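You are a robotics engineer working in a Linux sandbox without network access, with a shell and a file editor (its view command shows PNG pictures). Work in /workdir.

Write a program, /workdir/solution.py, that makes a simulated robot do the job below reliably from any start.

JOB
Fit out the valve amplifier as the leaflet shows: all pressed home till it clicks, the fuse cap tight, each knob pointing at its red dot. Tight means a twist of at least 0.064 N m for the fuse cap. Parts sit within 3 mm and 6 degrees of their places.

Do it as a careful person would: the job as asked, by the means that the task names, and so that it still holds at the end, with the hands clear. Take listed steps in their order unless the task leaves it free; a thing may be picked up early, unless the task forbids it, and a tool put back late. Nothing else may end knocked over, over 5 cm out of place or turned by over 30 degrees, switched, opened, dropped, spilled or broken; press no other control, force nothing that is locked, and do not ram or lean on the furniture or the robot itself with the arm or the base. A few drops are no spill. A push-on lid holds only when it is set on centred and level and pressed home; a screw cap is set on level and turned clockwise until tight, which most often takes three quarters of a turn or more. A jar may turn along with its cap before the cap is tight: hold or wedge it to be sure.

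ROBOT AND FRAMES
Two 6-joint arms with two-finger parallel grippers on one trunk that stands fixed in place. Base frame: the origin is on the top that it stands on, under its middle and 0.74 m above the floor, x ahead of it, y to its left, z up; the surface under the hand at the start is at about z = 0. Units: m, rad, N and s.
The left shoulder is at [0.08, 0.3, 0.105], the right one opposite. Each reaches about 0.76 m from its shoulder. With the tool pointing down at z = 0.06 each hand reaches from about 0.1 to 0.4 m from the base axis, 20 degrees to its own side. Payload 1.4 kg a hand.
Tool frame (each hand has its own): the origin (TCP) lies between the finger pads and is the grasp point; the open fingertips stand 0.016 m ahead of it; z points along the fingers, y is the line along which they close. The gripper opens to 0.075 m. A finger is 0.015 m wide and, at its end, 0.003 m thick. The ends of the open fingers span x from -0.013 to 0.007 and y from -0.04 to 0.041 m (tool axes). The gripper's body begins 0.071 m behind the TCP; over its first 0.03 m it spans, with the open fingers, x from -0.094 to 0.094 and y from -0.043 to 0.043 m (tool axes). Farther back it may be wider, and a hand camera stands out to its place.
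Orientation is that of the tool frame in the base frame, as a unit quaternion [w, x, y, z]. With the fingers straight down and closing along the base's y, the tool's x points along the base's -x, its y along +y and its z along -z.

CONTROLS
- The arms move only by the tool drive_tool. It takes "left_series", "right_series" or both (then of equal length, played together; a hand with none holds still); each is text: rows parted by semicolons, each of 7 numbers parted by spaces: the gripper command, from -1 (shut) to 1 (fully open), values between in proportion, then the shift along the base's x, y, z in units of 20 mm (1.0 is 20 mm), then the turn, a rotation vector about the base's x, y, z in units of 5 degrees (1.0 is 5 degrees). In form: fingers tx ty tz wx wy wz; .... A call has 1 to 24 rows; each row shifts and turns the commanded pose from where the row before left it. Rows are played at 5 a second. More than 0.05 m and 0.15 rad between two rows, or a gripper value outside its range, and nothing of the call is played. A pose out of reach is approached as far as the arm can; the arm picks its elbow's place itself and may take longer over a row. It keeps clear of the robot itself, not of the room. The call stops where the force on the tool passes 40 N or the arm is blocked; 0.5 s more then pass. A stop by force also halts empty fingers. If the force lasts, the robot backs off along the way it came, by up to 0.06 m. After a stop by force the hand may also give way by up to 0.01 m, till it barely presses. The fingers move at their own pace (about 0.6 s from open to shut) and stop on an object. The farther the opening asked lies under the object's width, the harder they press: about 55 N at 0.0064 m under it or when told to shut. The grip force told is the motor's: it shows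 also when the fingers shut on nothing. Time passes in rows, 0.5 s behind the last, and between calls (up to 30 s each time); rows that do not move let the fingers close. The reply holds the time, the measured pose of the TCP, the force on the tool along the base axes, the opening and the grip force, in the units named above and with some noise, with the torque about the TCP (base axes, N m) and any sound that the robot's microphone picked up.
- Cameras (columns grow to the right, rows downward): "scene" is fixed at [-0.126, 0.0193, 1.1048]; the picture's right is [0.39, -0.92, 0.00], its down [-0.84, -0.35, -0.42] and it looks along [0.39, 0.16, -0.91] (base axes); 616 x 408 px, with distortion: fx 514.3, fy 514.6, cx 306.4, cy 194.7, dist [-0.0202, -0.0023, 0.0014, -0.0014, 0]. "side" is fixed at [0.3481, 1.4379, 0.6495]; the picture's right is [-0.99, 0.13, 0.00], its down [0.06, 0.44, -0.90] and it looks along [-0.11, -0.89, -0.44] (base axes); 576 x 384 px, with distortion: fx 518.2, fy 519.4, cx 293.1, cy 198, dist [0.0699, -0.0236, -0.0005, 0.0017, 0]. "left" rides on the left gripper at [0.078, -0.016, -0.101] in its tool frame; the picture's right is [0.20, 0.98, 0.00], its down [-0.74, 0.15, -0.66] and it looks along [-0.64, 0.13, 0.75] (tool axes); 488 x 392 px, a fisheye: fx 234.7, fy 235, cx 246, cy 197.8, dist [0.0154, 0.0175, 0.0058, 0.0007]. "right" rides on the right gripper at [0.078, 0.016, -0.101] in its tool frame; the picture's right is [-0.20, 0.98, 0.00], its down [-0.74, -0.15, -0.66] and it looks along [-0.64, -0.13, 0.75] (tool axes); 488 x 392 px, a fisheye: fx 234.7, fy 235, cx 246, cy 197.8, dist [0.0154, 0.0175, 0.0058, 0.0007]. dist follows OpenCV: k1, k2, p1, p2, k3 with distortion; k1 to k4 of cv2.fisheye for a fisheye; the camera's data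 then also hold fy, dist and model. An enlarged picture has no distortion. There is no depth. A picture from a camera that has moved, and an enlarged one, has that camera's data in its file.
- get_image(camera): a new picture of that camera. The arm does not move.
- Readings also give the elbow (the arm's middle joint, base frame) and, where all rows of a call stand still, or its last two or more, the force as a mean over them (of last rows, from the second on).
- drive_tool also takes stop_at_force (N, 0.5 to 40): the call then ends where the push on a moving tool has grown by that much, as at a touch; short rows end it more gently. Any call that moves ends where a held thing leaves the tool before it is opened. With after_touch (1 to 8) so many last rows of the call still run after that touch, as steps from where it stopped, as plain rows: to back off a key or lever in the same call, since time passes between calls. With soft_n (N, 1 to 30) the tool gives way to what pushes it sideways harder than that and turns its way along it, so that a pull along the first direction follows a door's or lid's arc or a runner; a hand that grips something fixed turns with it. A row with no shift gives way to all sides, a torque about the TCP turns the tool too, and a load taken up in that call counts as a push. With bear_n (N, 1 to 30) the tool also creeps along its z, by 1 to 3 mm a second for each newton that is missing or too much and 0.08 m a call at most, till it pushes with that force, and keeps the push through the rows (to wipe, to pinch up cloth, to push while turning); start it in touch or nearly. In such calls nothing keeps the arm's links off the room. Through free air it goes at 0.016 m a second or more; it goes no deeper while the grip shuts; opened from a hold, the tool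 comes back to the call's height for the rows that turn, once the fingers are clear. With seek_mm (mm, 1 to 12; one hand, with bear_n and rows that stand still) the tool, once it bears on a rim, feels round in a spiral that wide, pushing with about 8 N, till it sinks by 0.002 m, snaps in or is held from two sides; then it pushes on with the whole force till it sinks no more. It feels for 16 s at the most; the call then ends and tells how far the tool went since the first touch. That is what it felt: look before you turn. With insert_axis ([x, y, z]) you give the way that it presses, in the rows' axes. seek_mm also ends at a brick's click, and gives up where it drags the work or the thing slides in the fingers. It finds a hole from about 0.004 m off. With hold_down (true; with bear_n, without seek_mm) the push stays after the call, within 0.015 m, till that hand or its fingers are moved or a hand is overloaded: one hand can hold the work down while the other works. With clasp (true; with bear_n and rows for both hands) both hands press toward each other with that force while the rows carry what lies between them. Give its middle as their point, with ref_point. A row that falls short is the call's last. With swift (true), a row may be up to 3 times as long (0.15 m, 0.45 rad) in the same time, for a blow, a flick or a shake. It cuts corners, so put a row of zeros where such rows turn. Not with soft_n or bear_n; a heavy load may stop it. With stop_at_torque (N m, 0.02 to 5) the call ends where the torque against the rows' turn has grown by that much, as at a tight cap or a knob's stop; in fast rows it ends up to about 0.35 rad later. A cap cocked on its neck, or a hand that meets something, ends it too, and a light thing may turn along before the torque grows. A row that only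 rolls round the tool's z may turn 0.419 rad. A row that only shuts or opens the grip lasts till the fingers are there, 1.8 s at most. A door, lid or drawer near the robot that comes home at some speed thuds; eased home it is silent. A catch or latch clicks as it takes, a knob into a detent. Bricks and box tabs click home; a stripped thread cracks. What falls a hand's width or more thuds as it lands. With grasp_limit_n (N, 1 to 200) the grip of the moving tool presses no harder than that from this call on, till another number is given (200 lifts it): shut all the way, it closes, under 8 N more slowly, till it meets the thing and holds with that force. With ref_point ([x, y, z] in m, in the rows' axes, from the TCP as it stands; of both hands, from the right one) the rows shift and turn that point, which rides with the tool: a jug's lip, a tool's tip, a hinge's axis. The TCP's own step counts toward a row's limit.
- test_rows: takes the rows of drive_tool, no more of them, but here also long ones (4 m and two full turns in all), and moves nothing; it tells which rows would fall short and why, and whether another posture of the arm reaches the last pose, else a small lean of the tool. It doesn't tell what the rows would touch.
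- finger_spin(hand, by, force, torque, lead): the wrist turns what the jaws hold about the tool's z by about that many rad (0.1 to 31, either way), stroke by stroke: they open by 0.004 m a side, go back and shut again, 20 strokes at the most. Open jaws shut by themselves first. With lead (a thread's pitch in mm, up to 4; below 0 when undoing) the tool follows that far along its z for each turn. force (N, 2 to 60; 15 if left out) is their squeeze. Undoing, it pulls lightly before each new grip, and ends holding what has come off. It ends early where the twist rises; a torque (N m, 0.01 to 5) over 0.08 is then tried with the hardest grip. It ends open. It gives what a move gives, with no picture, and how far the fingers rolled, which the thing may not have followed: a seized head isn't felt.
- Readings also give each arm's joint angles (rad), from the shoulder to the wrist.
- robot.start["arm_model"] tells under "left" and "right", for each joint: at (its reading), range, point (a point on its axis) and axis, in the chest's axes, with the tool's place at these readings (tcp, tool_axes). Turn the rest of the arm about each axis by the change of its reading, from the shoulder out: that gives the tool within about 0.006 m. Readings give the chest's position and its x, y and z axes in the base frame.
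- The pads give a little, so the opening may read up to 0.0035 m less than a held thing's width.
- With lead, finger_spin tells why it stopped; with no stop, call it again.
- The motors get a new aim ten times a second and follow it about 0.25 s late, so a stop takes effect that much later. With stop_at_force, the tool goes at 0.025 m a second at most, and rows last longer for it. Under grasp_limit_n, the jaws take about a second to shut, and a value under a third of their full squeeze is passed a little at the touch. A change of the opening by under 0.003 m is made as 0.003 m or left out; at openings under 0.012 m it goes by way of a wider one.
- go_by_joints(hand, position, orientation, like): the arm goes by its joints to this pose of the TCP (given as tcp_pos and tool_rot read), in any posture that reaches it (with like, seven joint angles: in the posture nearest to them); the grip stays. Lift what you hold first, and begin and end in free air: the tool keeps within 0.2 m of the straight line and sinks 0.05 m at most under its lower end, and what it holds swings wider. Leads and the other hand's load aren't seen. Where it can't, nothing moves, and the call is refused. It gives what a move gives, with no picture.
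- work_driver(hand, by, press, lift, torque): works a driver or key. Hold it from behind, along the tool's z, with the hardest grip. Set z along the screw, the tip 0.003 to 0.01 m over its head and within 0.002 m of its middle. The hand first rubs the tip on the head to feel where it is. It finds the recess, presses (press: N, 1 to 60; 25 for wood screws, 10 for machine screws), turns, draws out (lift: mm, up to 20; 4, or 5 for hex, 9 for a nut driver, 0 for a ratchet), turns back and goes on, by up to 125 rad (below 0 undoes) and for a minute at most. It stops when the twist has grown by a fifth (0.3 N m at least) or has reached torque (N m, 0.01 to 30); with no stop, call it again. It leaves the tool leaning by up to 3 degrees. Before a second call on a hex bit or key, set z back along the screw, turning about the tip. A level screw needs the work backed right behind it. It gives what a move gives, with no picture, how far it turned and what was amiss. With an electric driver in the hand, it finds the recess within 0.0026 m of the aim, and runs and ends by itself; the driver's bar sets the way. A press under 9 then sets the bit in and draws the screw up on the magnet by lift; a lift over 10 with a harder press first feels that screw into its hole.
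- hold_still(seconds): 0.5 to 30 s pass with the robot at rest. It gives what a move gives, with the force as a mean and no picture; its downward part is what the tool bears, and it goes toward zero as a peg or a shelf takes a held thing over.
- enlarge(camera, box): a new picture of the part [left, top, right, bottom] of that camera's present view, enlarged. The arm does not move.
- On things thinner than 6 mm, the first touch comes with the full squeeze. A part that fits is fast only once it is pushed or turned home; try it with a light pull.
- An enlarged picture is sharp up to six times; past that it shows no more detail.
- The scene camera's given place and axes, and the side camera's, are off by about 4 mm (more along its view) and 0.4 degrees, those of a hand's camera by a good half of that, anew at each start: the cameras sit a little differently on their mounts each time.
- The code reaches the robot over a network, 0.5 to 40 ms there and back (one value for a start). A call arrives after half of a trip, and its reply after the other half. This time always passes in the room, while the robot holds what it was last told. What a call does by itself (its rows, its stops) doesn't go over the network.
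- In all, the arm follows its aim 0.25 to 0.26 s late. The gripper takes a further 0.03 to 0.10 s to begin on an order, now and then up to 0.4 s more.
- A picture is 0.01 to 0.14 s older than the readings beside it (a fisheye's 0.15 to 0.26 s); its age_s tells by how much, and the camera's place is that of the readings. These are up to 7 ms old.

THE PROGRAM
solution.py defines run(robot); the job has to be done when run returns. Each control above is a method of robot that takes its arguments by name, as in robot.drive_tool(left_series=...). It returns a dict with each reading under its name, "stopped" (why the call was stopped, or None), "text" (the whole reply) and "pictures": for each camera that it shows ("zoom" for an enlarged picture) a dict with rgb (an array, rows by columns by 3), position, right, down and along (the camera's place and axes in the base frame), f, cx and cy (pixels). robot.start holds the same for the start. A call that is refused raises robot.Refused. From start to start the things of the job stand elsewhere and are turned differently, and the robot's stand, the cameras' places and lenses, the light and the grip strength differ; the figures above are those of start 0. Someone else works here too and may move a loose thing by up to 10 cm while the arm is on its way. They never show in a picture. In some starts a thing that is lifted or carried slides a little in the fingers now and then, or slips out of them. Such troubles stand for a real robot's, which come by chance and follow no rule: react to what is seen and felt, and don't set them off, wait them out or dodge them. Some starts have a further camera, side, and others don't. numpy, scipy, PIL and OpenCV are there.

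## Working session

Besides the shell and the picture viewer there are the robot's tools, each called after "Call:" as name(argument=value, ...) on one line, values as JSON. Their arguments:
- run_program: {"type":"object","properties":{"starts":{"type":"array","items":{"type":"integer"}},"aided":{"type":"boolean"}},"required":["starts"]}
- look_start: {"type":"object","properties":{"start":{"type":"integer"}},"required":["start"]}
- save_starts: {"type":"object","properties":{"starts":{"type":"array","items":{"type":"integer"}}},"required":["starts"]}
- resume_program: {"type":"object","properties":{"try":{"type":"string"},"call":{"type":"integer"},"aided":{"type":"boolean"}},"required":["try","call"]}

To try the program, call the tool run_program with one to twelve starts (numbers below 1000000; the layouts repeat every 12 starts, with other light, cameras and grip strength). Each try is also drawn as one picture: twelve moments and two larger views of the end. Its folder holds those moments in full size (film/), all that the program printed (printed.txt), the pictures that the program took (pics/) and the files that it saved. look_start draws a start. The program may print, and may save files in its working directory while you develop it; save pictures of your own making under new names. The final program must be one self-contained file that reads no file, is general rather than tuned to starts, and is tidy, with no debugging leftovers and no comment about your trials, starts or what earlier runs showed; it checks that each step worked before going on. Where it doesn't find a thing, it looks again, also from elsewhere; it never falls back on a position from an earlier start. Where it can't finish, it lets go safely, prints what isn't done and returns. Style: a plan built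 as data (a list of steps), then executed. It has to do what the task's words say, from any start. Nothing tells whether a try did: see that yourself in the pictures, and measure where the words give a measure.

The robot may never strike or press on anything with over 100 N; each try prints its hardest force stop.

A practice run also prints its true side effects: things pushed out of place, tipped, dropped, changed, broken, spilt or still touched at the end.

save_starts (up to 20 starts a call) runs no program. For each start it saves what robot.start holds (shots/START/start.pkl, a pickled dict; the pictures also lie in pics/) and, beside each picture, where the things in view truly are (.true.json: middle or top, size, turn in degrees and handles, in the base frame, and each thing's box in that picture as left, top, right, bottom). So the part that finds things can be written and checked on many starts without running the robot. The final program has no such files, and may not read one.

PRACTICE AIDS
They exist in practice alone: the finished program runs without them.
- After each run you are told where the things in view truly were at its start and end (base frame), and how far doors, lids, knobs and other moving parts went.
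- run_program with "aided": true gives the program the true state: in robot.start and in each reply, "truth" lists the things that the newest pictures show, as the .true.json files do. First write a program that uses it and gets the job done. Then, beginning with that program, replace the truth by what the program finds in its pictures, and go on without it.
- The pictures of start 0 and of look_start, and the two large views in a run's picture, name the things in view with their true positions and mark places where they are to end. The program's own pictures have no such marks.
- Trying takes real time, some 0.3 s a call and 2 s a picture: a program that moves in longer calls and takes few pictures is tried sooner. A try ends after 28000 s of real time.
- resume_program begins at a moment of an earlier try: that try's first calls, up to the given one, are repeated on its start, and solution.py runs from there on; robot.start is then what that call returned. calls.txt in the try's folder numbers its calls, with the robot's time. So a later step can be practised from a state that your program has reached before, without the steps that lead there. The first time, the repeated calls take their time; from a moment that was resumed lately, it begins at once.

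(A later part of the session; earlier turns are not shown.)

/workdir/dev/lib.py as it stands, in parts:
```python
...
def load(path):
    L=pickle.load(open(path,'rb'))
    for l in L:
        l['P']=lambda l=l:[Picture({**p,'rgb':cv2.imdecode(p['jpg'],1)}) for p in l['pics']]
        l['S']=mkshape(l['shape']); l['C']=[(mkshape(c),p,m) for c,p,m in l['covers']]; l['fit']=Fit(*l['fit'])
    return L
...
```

View /workdir/start0/pics/000_scene.png

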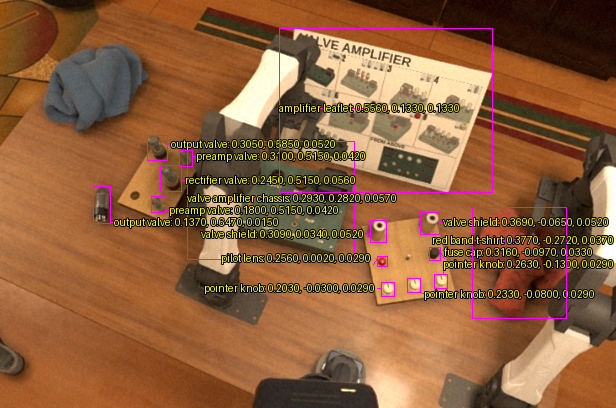

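```bash
cd /workdir && cat dev/x4.py; echo ----; cat dev/x5.py; ls runs; cat runs/019*/printed.txt | cut -c1-220 | head -120
```

```text
def run(robot):
    global VERB,GRIP
    VERB=False
    try:
        job=begin(robot)
        for step in (PLAN[10],PLAN[11],PLAN[7],PLAN[8]):
            way=job.choose(step); SPY.at=step.seat
            arm,part=way.arm,way.part; s=arm.side
            print('==',step.label,arm.side,round(way.cost,2),'lean',np.degrees(np.arccos(-way.grasp[2,2])).round(),'call',SPY.n)
            for a in job.arms:
                if a is not arm and abs(a.q[0]-1.5*a.sign)>0.1: job.park(a)
            job.take(way); print('   width',arm.width); job.bring(step,way); print('   in hand',tw(way.grasp@part.pose))
            def rel():
                P=job.offset(step,part); return f"{(P[:3,3]/MM).round(1)} tilt {(P[:2,2]/DEG).round(1)} yaw {yaw_of(P)/DEG:.1f}"
            nm={'fuse':'ceramic','fuse cap':'fuse cap','knob':'knob'}[part.kind.name]
            def state(tag):
                pics=job.look(arm,CHASSIS,(part.kind,job.bench.pose_of(part))); f=job.see_held(arm,part,pics)
                print('    part vs seat',tag,rel(),round(f.share,2)); truth_in_chassis(nm)
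            def push(step,way,f,**k):
                m=Job.push(job,step,way,f,**k); print(f'  f {f} {k}: call {SPY.n} {rel()} F {arm.force}'); return m
            job.push=push; arm.clicked=False
            H=lambda: job.offset(step,part)[2,3]
            job.sink(step,way,2)
            for k,r in enumerate((3,4,4,5,5,6,4,5,6)):
                if H()<part.kind.entry-2*MM or (part.kind is CAP and k>1): break
                if k%2==1: state('rim')
                job.push(step,way,2,trim=0.7,stir=r*MM); job.sink(step,way,2)
            print('   SEARCHES',k)
            state('sunk')
            if part.kind is KNOB:
                f=2
                while f<30 and not arm.clicked: f+=2; job.push(step,way,f)
                for f in (f*0.5,0,0): job.push(step,way,f)
            if part.kind is FUSE:
                for f in (4,6,8,4,0,0): job.push(step,way,f)
            if part.kind is CAP:
                tot=0; base=way.setting
                for stroke in range(7):
                    for a in range(1,9):
                        way=way._replace(setting=frame(turn(2,-a*10*DEG))@base)
                        job.push(step,way,3); r=arm.wait(1); tot+=10
                        print('      turned',tot,'Tq',r[s+'_ft_torque'],'q6',round(arm.q[5],2))
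                        if abs(r[s+'_ft_torque'][2])>0.2: break
                    state('turned')
                    job.push(step,way,0)
                    if abs(r[s+'_ft_torque'][2])>0.2: break
                    arm.set_opening(0.03); way=way._replace(setting=base)
                    arm.reach(job.aim(arm,part,above(job.bench.pose(CHASSIS)@step.seat,H()),base))
                    arm.set_opening(0); arm.wait(2)
            arm.set_opening(part.kind.width+PLAY); arm.wait(1)
            part.parent,part.pose=CHASSIS,step.seat
            arm.slide(above(arm.tool,job.clear_top(part.kind)))
            job.look(arm,CHASSIS,(part.kind,job.bench.pose_of(part))); truth_in_chassis(nm)
    except Failure as e: print('FAIL',e)
    finally: save_log()
    print('\n'*1+'.'*1500)
----
def run(robot):
    global SPY
    SPY=Spy(robot); job=Job(SPY); D={}
    for a in job.arms:
        s=a.side
        a.glide(np.r_[a.q[0],0,1.45,1.45,0,0]); a.glide(np.array([a.sign*1.5,0.0,1.7,1.35,0.05,0.3]))
        q0=a.q.copy(); p0=a.reading.copy(); R=[]; cmd=a.reading
        def rec(tag,r):
            R.append((tag,r['time'],step_between(p0,a.reading),(a.q-q0)/DEG,r[s+'_joint angles'],r[s+'_contact_force'],r[s+'_tcp_pos'],r[s+'_tool_rot']))
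        for k in range(12): rec('wait',a.wait(1 if k<8 else 20))
        dq=np.zeros(6)
        for j,size in ((0,0.08),(1,0.08),(2,0.08),(3,0.15),(4,0.15)):
            for d in [1]*8+[-1]*10:
                dq[j]+=d*size*DEG
                new=chain(a.base,q0+dq)[-1]; st=step_between(cmd,new); cmd=new
                rec(f'q{j+1} {dq[j]/DEG:.2f}',a.drive([st,0*st]))
        D[s]=R
    pickle.dump(D,open('D.pkl','wb'))
002_start0
003_start0
004_start2
004_start7
005_start2
007_start2
007_start5
007_start7
008_start18
008_start4
008_start8
008_start9
009_start0
010_start2
011_start2
012_start2
013_start2
013_start31
013_start9
014_start0
014_start2
014_start7
015_start2
015_start7
016_start0
016_start2
016_start9
017_start2
017_start5
017_start9
018_start2
018_start5
018_start9
019_start2
019_start9
020_start24
020_start25
020_start26
020_start27
020_start28
020_start29
020_start30
020_start32
020_start33
020_start34
020_start35
020_start43
left mount [ 1.3  2.6 -0.6]
right mount [-0.1  3.6 -3.9]
== fuse right 4.31 lean 0.0 call 21
    part vs seat rim [-0.8 -3.3 18.5] tilt [-0.6 -1.3] yaw 59.7 0.61
     truth ceramic fuse [ 98.7 -15.8  93. ] tilt 2 yaw 60 [0.077, 0.109]
   SEARCHES 3 [ 0.1 -0.4  0.5] tilt [-0.6  0.5] yaw 59.7
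     truth ceramic fuse [100.  -11.5  75. ] tilt 0 yaw 60 [0.059, 0.091]
== fuse cap right 4.91 lean 0.0 call 104
    part vs seat rim [ 0.7 -1.   2.6] tilt [-0.3  0.3] yaw 44.9 0.58
     truth fuse cap [101.2 -12.3  90. ] tilt 1 yaw 45 [0.077, 0.102]
   SEARCHES 2 [ 0.1  0.  -0.1] tilt [-0.4  0.4] yaw 44.6
    part vs seat on [-0.   0.4  0.1] tilt [-0.3 -0.6] yaw 44.8 0.61
     truth fuse cap [100.  -11.5  87. ] tilt 0 yaw 45 [0.075, 0.1]
   stroke 0 turned 74 Tq 0.012 [ 0.3  0.3 -0.1] tilt [-1.3 -0.2] yaw -29.6 ff 19.3 w 0.0202 None
     truth fuse cap [100.  -11.5  87. ] tilt 0 yaw -29 [0.074, 0.099]
   stroke 1 turned 149 Tq 0.008 [0.7 0.8 0.9] tilt [-0.3 -0.3] yaw -30.0 ff 11.2 w 0.02 None
     truth fuse cap [100.  -11.5  87. ] tilt 0 yaw -103 [0.074, 0.099]
   stroke 2 turned 224 Tq 0.035 [0.9 0.9 1.2] tilt [-0.1 -0. ] yaw -29.8 ff 12.2 w 0.02 None
     truth fuse cap [100.  -11.5  86. ] tilt 0 yaw -178 [0.074, 0.099]
   stroke 3 turned 298 Tq 0.018 [1.1 0.7 2. ] tilt [-0.  -0.5] yaw -29.7 ff 13.1 w 0.0205 None
     truth fuse cap [100.  -11.5  86. ] tilt 0 yaw 108 [0.073, 0.099]
   stroke 4 turned 373 Tq 0.008 [-0.7  0.7  1.4] tilt [ 0.1 -0.3] yaw -29.8 ff 15.8 w 0.0198 None
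     truth fuse cap [100.  -11.5  86. ] tilt 0 yaw 34 [0.073, 0.098]
   stroke 5 turned 447 Tq 0.002 [0.7 0.8 3.2] tilt [-0.  -0.7] yaw -29.2 ff 12.3 w 0.02 None
     truth fuse cap [100.  -11.5  85. ] tilt 0 yaw -41 [0.073, 0.098]
   stroke 6 turned 522 Tq 0.012 [1.3 0.8 3.8] tilt [ 0.  -0.1] yaw -29.6 ff 13.0 w 0.0205 None
     truth fuse cap [100.  -11.5  85. ] tilt 0 yaw -115 [0.073, 0.098]
   stroke 7 turned 596 Tq 0.025 [0.3 0.6 4.5] tilt [-0.1 -0.2] yaw -29.8 ff 16.6 w 0.02 None
     truth fuse cap [100.  -11.5  85. ] tilt 0 yaw 170 [0.072, 0.097]
   stroke 8 turned 671 Tq 0.005 [0.3 0.4 5.1] tilt [-0.2 -0.4] yaw -29.7 ff 12.1 w 0.0202 None
     truth fuse cap [100.  -11.5  84. ] tilt 0 yaw 94 [0.072, 0.097]
   stroke 9 turned 745 Tq 0.01 [-0.5  0.7  5.4] tilt [-0.  -0.2] yaw -29.7 ff 11.2 w 0.0205 None
     truth fuse cap [100.  -11.5  84. ] tilt 0 yaw 21 [0.072, 0.097]
   stroke 10 turned 820 Tq 0.012 [-0.4  0.4  5. ] tilt [0.1 0.1] yaw -29.9 ff 16.4 w 0.02 None
     truth fuse cap [100.  -11.5  84. ] tilt 0 yaw -54 [0.071, 0.096]
   stroke 11 turned 895 Tq 0.017 [0.4 0.7 6. ] tilt [-0.5 -0.4] yaw -30.0 ff 12.0 w 0.0202 None
     truth fuse cap [100.  -11.5  84. ] tilt 0 yaw -130 [0.071, 0.096]
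   stroke 12 turned 969 Tq 0.0 [0.5 0.6 7.4] tilt [ 0.2 -0.6] yaw -29.4 ff 11.5 w 0.0202 None
     truth fuse cap [100.  -11.5  83. ] tilt 0 yaw 160 [0.071, 0.096]
   stroke 13 turned 1044 Tq 0.018 [1.  0.7 8.8] tilt [-0.2 -0.1] yaw -29.9 ff 10.5 w 0.02 None
     truth fuse cap [100.  -11.5  83. ] tilt 0 yaw 85 [0.07, 0.095]
   stroke 14 turned 1118 Tq 0.067 [-0.2  0.5  8.7] tilt [-0.1 -0.1] yaw -29.3 ff 11.8 w 0.02 None
     truth fuse cap [100.  -11.5  83. ] tilt 0 yaw 51 [0.07, 0.095]
  grip 16 rest -0.02
      1 Tq 0.0 ff 11.3 [(-48.0, [0.07, 0.095])]
      2 Tq 0.023 ff 11.5 [(-48.0, [0.07, 0.095])]
      4 Tq 0.04 ff 12.0 [(-48.0, [0.07, 0.095])]
      6 Tq 0.003 ff 11.4 [(-48.0, [0.07, 0.095])]
      9 Tq 0.037 ff 12.2 [(-48.0, [0.07, 0.095])]
      12 Tq 0.04 ff 11.8 [(-50.0, [0.07, 0.095])]
      20 Tq 0.007 ff 12.0 [(-50.0, [0.07, 0.095])]
      30 Tq 0.063 ff 12.5 [(-50.0, [0.07, 0.095])]
  grip 25 rest -0.027
      1 Tq 0.063 ff 21.4 [(-50.0, [0.07, 0.095])]
      2 Tq 0.063 ff 20.8 [(-50.0, [0.07, 0.095])]
      4 Tq -0.007 ff 20.7 [(-50.0, [0.07, 0.095])]
      6 Tq 0.013 ff 22.6 [(-50.0, [0.07, 0.095])]
      9 Tq 0.073 ff 22.0 [(-50.0, [0.07, 0.095])]
      12 Tq 0.06 ff 22.3 [(-52.0, [0.07, 0.095])]
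      20 Tq 0.063 ff 22.3 [(-54.0, [0.07, 0.095])]
      30 Tq 0.02 ff 22.1 [(-54.0, [0.07, 0.095])]
  grip 40 rest -0.008
      1 Tq 0.087 ff 38.2 [(-54.0, [0.07, 0.095])]
      2 Tq -0.0 ff 37.7 [(-54.0, [0.07, 0.095])]
      4 Tq 0.097 ff 38.4 [(-54.0, [0.07, 0.095])]
      6 Tq 0.003 ff 37.8 [(-54.0, [0.07, 0.095])]
      9 Tq 0.033 ff 37.6 [(-54.0, [0.07, 0.095])]
      12 Tq 0.09 ff 36.6 [(-54.0, [0.07, 0.095])]
      20 Tq 0.163 ff 36.9 [(-54.0, [0.07, 0.095])]
      30 Tq 0.117 ff 36.7 [(-54.0, [0.07, 0.095])]
  grip 200 rest -0.022
      1 Tq 0.1 ff 56.9 [(-54.0, [0.07, 0.095])]
      2 Tq 0.117 ff 57.0 [(-54.0, [0.07, 0.095])]
      4 Tq 0.167 ff 56.7 [(-54.0, [0.07, 0.095])]
      6 Tq 0.213 ff 57.4 [(-54.0, [0.07, 0.095])]
      9 Tq 0.107 ff 57.0 [(-54.0, [0.07, 0.095])]
      12 Tq 0.16 ff 56.6 [(-54.0, [0.07, 0.095])]
      20 Tq 0.243 ff 57.2 [(-54.0, [0.07, 0.095])]
      30 Tq 0.247 ff 56.9 [(-54.0, [0.07, 0.095])]
     truth fuse cap [100.  -11.5  83. ] tilt 0 yaw 45 [0.07, 0.095]
                                                                                                                                                                                                                            
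left mount [-4.3  3.3  3. ]
right mount [ 2.1  1.2 -3.7]
== fuse right 4.6 lean 0.0 call 21
   SEARCHES 1 [ 0.   0.  -0.3] tilt [-0.5  0.7] yaw -30.4
     truth ceramic fuse [ 99.9 -10.9  75. ] tilt 0 yaw -30 [0.059, 0.091]
== fuse cap right 8.02 lean 0.0 call 91
   SEARCHES 1 [-0.1  0.5 -0.8] tilt [0.1 0.1] yaw 74.6
    part vs seat on [ 0.   0.  -0.4] tilt [0.7 0.4] yaw 74.4 0.53
     truth fuse cap [ 99.6 -11.9  87. ] tilt 0 yaw 75 [0.075, 0.1]
   stroke 0 turned 75 Tq 0.008 [-0.  -0.3 -0.9] tilt [-0.4  0.1] yaw 0.1 ff 17.8 w 0.0203 None
     truth fuse cap [ 99.6 -11.9  87. ] tilt 0 yaw 0 [0.074, 0.099]
   stroke 1 turned 149 Tq 0.0 [-0.1 -0.3 -0.7] tilt [-0.3  0.4] yaw 0.1 ff 14.9 w 0.0199 None
     truth fuse cap [ 99.6 -11.9  87. ] tilt 0 yaw -75 [0.074, 0.099]
   stroke 2 turned 224 Tq 0.02 [-0.2 -0.4 -1. ] tilt [-0.2 -0.1] yaw 0.2 ff 11.5 w 0.0199 None
     truth fuse cap [ 99.6 -11.9  86. ] tilt 0 yaw -149 [0.074, 0.099]
   stroke 3 turned 299 Tq 0.02 [-0.7  0.  -2.5] tilt [0.2 0.5] yaw 0.1 ff 12.3 w 0.0203 None
     truth fuse cap [ 99.6 -11.9  86. ] tilt 0 yaw 135 [0.073, 0.099]
   stroke 4 turned 374 Tq -0.007 [-0.1 -0.4 -3.5] tilt [-0.3  0.2] yaw 0.1 ff 14.4 w 0.0199 None
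     truth fuse cap [ 99.6 -11.9  86. ] tilt 0 yaw 62 [0.073, 0.098]
   stroke 5 turned 448 Tq 0.01 [-0.7  0.5 -4.3] tilt [-0.   0.4] yaw 0.4 ff 12.0 w 0.0199 None
     truth fuse cap [ 99.6 -11.9  85. ] tilt 0 yaw -15 [0.073, 0.098]
   stroke 6 turned 522 Tq 0.017 [-0.2 -0.  -5.6] tilt [-0.4  0.2] yaw 0.5 ff 13.2 w 0.0203 None
     truth fuse cap [ 99.6 -11.9  85. ] tilt 0 yaw -90 [0.073, 0.098]
   stroke 7 turned 597 Tq 0.01 [-0.7  0.5 -6.3] tilt [-0.7  0.1] yaw 0.1 ff 15.0 w 0.0199 None
     truth fuse cap [ 99.6 -11.9  85. ] tilt 0 yaw -165 [0.072, 0.097]
   stroke 8 turned 672 Tq 0.032 [-0.6  0.5 -7.5] tilt [-0.9  0.3] yaw 0.1 ff 12.8 w 0.0199 None
     truth fuse cap [ 99.6 -11.9  84. ] tilt 0 yaw 119 [0.072, 0.097]
   stroke 9 turned 745 Tq 0.008 [-0.9  0.8 -8.2] tilt [-0.8  0.2] yaw 1.8 ff 15.1 w 0.0203 None
     truth fuse cap [ 99.6 -11.9  84. ] tilt 0 yaw 46 [0.072, 0.097]
   stroke 10 turned 812 Tq 0.0 [  1.1   3.9 -11. ] tilt [-0.5 -0.8] yaw 7.5 ff 14.1 w 0.0192 None
     truth fuse cap [101.6  -8.3  84. ] tilt 0 yaw -15 [0.071, 0.096]
   stroke 11 turned 882 Tq 0.002 [ -0.5   9.9 -12.8] tilt [ 1.6 -2.2] yaw 5.1 ff 15.7 w 0.0192 None
     truth fuse cap [103.3  -2.6  84. ] tilt 0 yaw -63 [0.071, 0.096]
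   stroke 12 turned 952 Tq 0.032 [ -0.1   9.3 -13.2] tilt [ 2.2 -3.2] yaw 4.4 ff 14.1 w 0.0199 None
     truth fuse cap [103.3  -2.6  83. ] tilt 0 yaw -119 [0.071, 0.096]
   stroke 13 turned 1025 Tq 0.012 [  0.    9.1 -12.4] tilt [ 3.1 -4.2] yaw 1.9 ff 12.8 w 0.0203 None
     truth fuse cap [103.3  -2.6  83. ] tilt 0 yaw -171 [0.071, 0.096]
   stroke 14 turned 1099 Tq 0.018 [ -4.2  13.5 -12.2] tilt [ 4.3 -4.3] yaw 1.2 ff 13.9 w 0.0192 None
     truth fuse cap [103.3  -2.6  83. ] tilt 0 yaw 159 [0.071, 0.096]
```

```bash
cd /workdir && python - <<'E'
import json,glob
for f in sorted(glob.glob('shots/0/pics/*scene*.true.json')):
    for t in json.load(open(f)): print(t)
E
cat runs/017*/printed.txt | cut -c1-200 | head -80
```

```text
time_s
things
left mount [ 1.3  2.6 -0.5]
right mount [-0.1  3.6 -3.9]
== fuse right 4.31 lean 0.0 call 21
   SEARCHES 0 [ 0.1 -0.7 -0. ] tilt [-0.4  0.2] yaw 60.1
     truth ceramic fuse [100.  -11.5  75. ] tilt 0 yaw 60 [0.059, 0.091]
== fuse cap right 3.29 lean 0.0 call 86
    part vs seat rim [1.4 0.2 2.5] tilt [-0.9  0. ] yaw 30.2 0.5
     truth fuse cap [101.  -11.3  90. ] tilt 1 yaw 30 [0.077, 0.102]
    part vs seat rim [-0.7  0.4  2.4] tilt [-0.8 -0.1] yaw 30.2 0.47
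     truth fuse cap [ 99.  -11.6  89. ] tilt 1 yaw 30 [0.077, 0.102]
   SEARCHES 4 [-0.1 -0.5 -0.2] tilt [-0.3  0.1] yaw 30.3
    part vs seat on [-0.   0.1 -0. ] tilt [-0.4 -0.8] yaw 30.2 0.51
     truth fuse cap [100.  -11.5  87. ] tilt 0 yaw 31 [0.075, 0.1]
{}
   !164 finger_spin ['fingers rolled: 0.995', 'strokes: 1']
   spin 1 q6 -1.66 -> -0.7 dt 6.0 [ 0.2  0.4 -0.7] tilt [-1.6  0.1] yaw -27.0 w 0.0321
       ['fingers rolled: 0.995', 'strokes: 1'] ['stopped', 'text', 'time', 'fingers rolled', 'strokes', 'truth', 'pictures']
     truth fuse cap [100.  -11.5  87. ] tilt 0 yaw -26 [0.075, 0.1]
   !167 finger_spin ['fingers rolled: 0.995', 'strokes: 1']
   spin 1 q6 -0.7 -> 0.19 dt 6.6 [ 0.9  0.1 -0.7] tilt [-1.2  1.5] yaw -84.1 w 0.0323
       ['fingers rolled: 0.995', 'strokes: 1'] ['stopped', 'text', 'time', 'fingers rolled', 'strokes', 'truth', 'pictures']
     truth fuse cap [100.  -11.5  87. ] tilt 0 yaw -83 [0.074, 0.099]
   !170 finger_spin ['fingers rolled: 2.007', 'strokes: 4']
   spin 2 q6 0.19 -> 1.16 dt 68.7 [-0.5 -6.1 14. ] tilt [-0.8  1.8] yaw -143.9 w 0.0748
       ['fingers rolled: 2.007', 'strokes: 4'] ['stopped', 'text', 'time', 'fingers rolled', 'strokes', 'truth', 'pictures']
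     truth fuse cap [100.  -11.5  86. ] tilt 0 yaw 157 [0.074, 0.099]
   !173 finger_spin ['fingers rolled: 3.002', 'strokes: 3']
   spin 3 q6 1.16 -> 1.02 dt 38.9 [ 0.6 -1.6 12.8] tilt [-0.8  1.6] yaw -135.8 w 0.0319
       ['fingers rolled: 3.002', 'strokes: 3'] ['stopped', 'text', 'time', 'fingers rolled', 'strokes', 'truth', 'pictures']
     truth fuse cap [100.  -11.5  86. ] tilt 0 yaw -13 [0.073, 0.098]
   !176 finger_spin ['fingers rolled: 0.698', 'strokes: 1', 'stopped: the grip shut on nothing']
   spin 4 q6 1.02 -> -1.21 dt 19.7 [-1.5 -0.7 17.7] tilt [-0.6 -1.5] yaw 4.4 w 0.0
       ['fingers rolled: 0.698', 'strokes: 1', 'stopped: the grip shut on nothing'] ['stopped', 'text', 'time', 'fingers rolled', 'strokes', 'truth', 'pictures']
     truth fuse cap [100.  -11.5  85. ] tilt 0 yaw -53 [0.073, 0.098]
   !179 finger_spin ['fingers rolled: 0.0', 'strokes: 0', 'stopped: the jaws are shut, and hold nothing']
   spin 4 q6 -1.21 -> -1.21 dt 2.0 [-1.6 -0.7 17.7] tilt [-0.6 -1.5] yaw 4.4 w 0.0
       ['fingers rolled: 0.0', 'strokes: 0', 'stopped: the jaws are shut, and hold nothing'] ['stopped', 'text', 'time', 'fingers rolled', 'strokes', 'truth', 'pictures']
     truth fuse cap [100.  -11.5  85. ] tilt 0 yaw -53 [0.073, 0.098]
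   !182 finger_spin ['fingers rolled: 0.0', 'strokes: 0', 'stopped: the jaws are shut, and hold nothing']
   spin 4 q6 -1.21 -> -1.21 dt 2.0 [-1.6 -0.7 17.7] tilt [-0.6 -1.5] yaw 4.4 w 0.0
       ['fingers rolled: 0.0', 'strokes: 0', 'stopped: the jaws are shut, and hold nothing'] ['stopped', 'text', 'time', 'fingers rolled', 'strokes', 'truth', 'pictures']
     truth fuse cap [100.  -11.5  85. ] tilt 0 yaw -53 [0.073, 0.098]
   !185 finger_spin ['fingers rolled: 0.0', 'strokes: 0', 'stopped: the jaws are shut, and hold nothing']
   spin 4 q6 -1.21 -> -1.21 dt 2.1 [-1.6 -0.7 17.7] tilt [-0.6 -1.5] yaw 4.4 w 0.0
       ['fingers rolled: 0.0', 'strokes: 0', 'stopped: the jaws are shut, and hold nothing'] ['stopped', 'text', 'time', 'fingers rolled', 'strokes', 'truth', 'pictures']
     truth fuse cap [100.  -11.5  85. ] tilt 0 yaw -53 [0.073, 0.098]
   !188 finger_spin ['fingers rolled: 0.0', 'strokes: 0', 'stopped: the jaws are shut, and hold nothing']
   spin 4 q6 -1.21 -> -1.21 dt 2.0 [-1.6 -0.7 17.7] tilt [-0.6 -1.5] yaw 4.4 w 0.0
       ['fingers rolled: 0.0', 'strokes: 0', 'stopped: the jaws are shut, and hold nothing'] ['stopped', 'text', 'time', 'fingers rolled', 'strokes', 'truth', 'pictures']
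     truth fuse cap [100.  -11.5  85. ] tilt 0 yaw -53 [0.073, 0.098]
   !191 finger_spin ['fingers rolled: 0.0', 'strokes: 0', 'stopped: the jaws are shut, and hold nothing']
   spin 4 q6 -1.21 -> -1.21 dt 2.0 [-1.7 -0.7 17.7] tilt [-0.6 -1.5] yaw 4.4 w 0.0
       ['fingers rolled: 0.0', 'strokes: 0', 'stopped: the jaws are shut, and hold nothing'] ['stopped', 'text', 'time', 'fingers rolled', 'strokes', 'truth', 'pictures']
     truth fuse cap [100.  -11.5  85. ] tilt 0 yaw -53 [0.073, 0.098]
     truth fuse cap [100.  -11.5  85. ] tilt 0 yaw -53 [0.073, 0.098]
```

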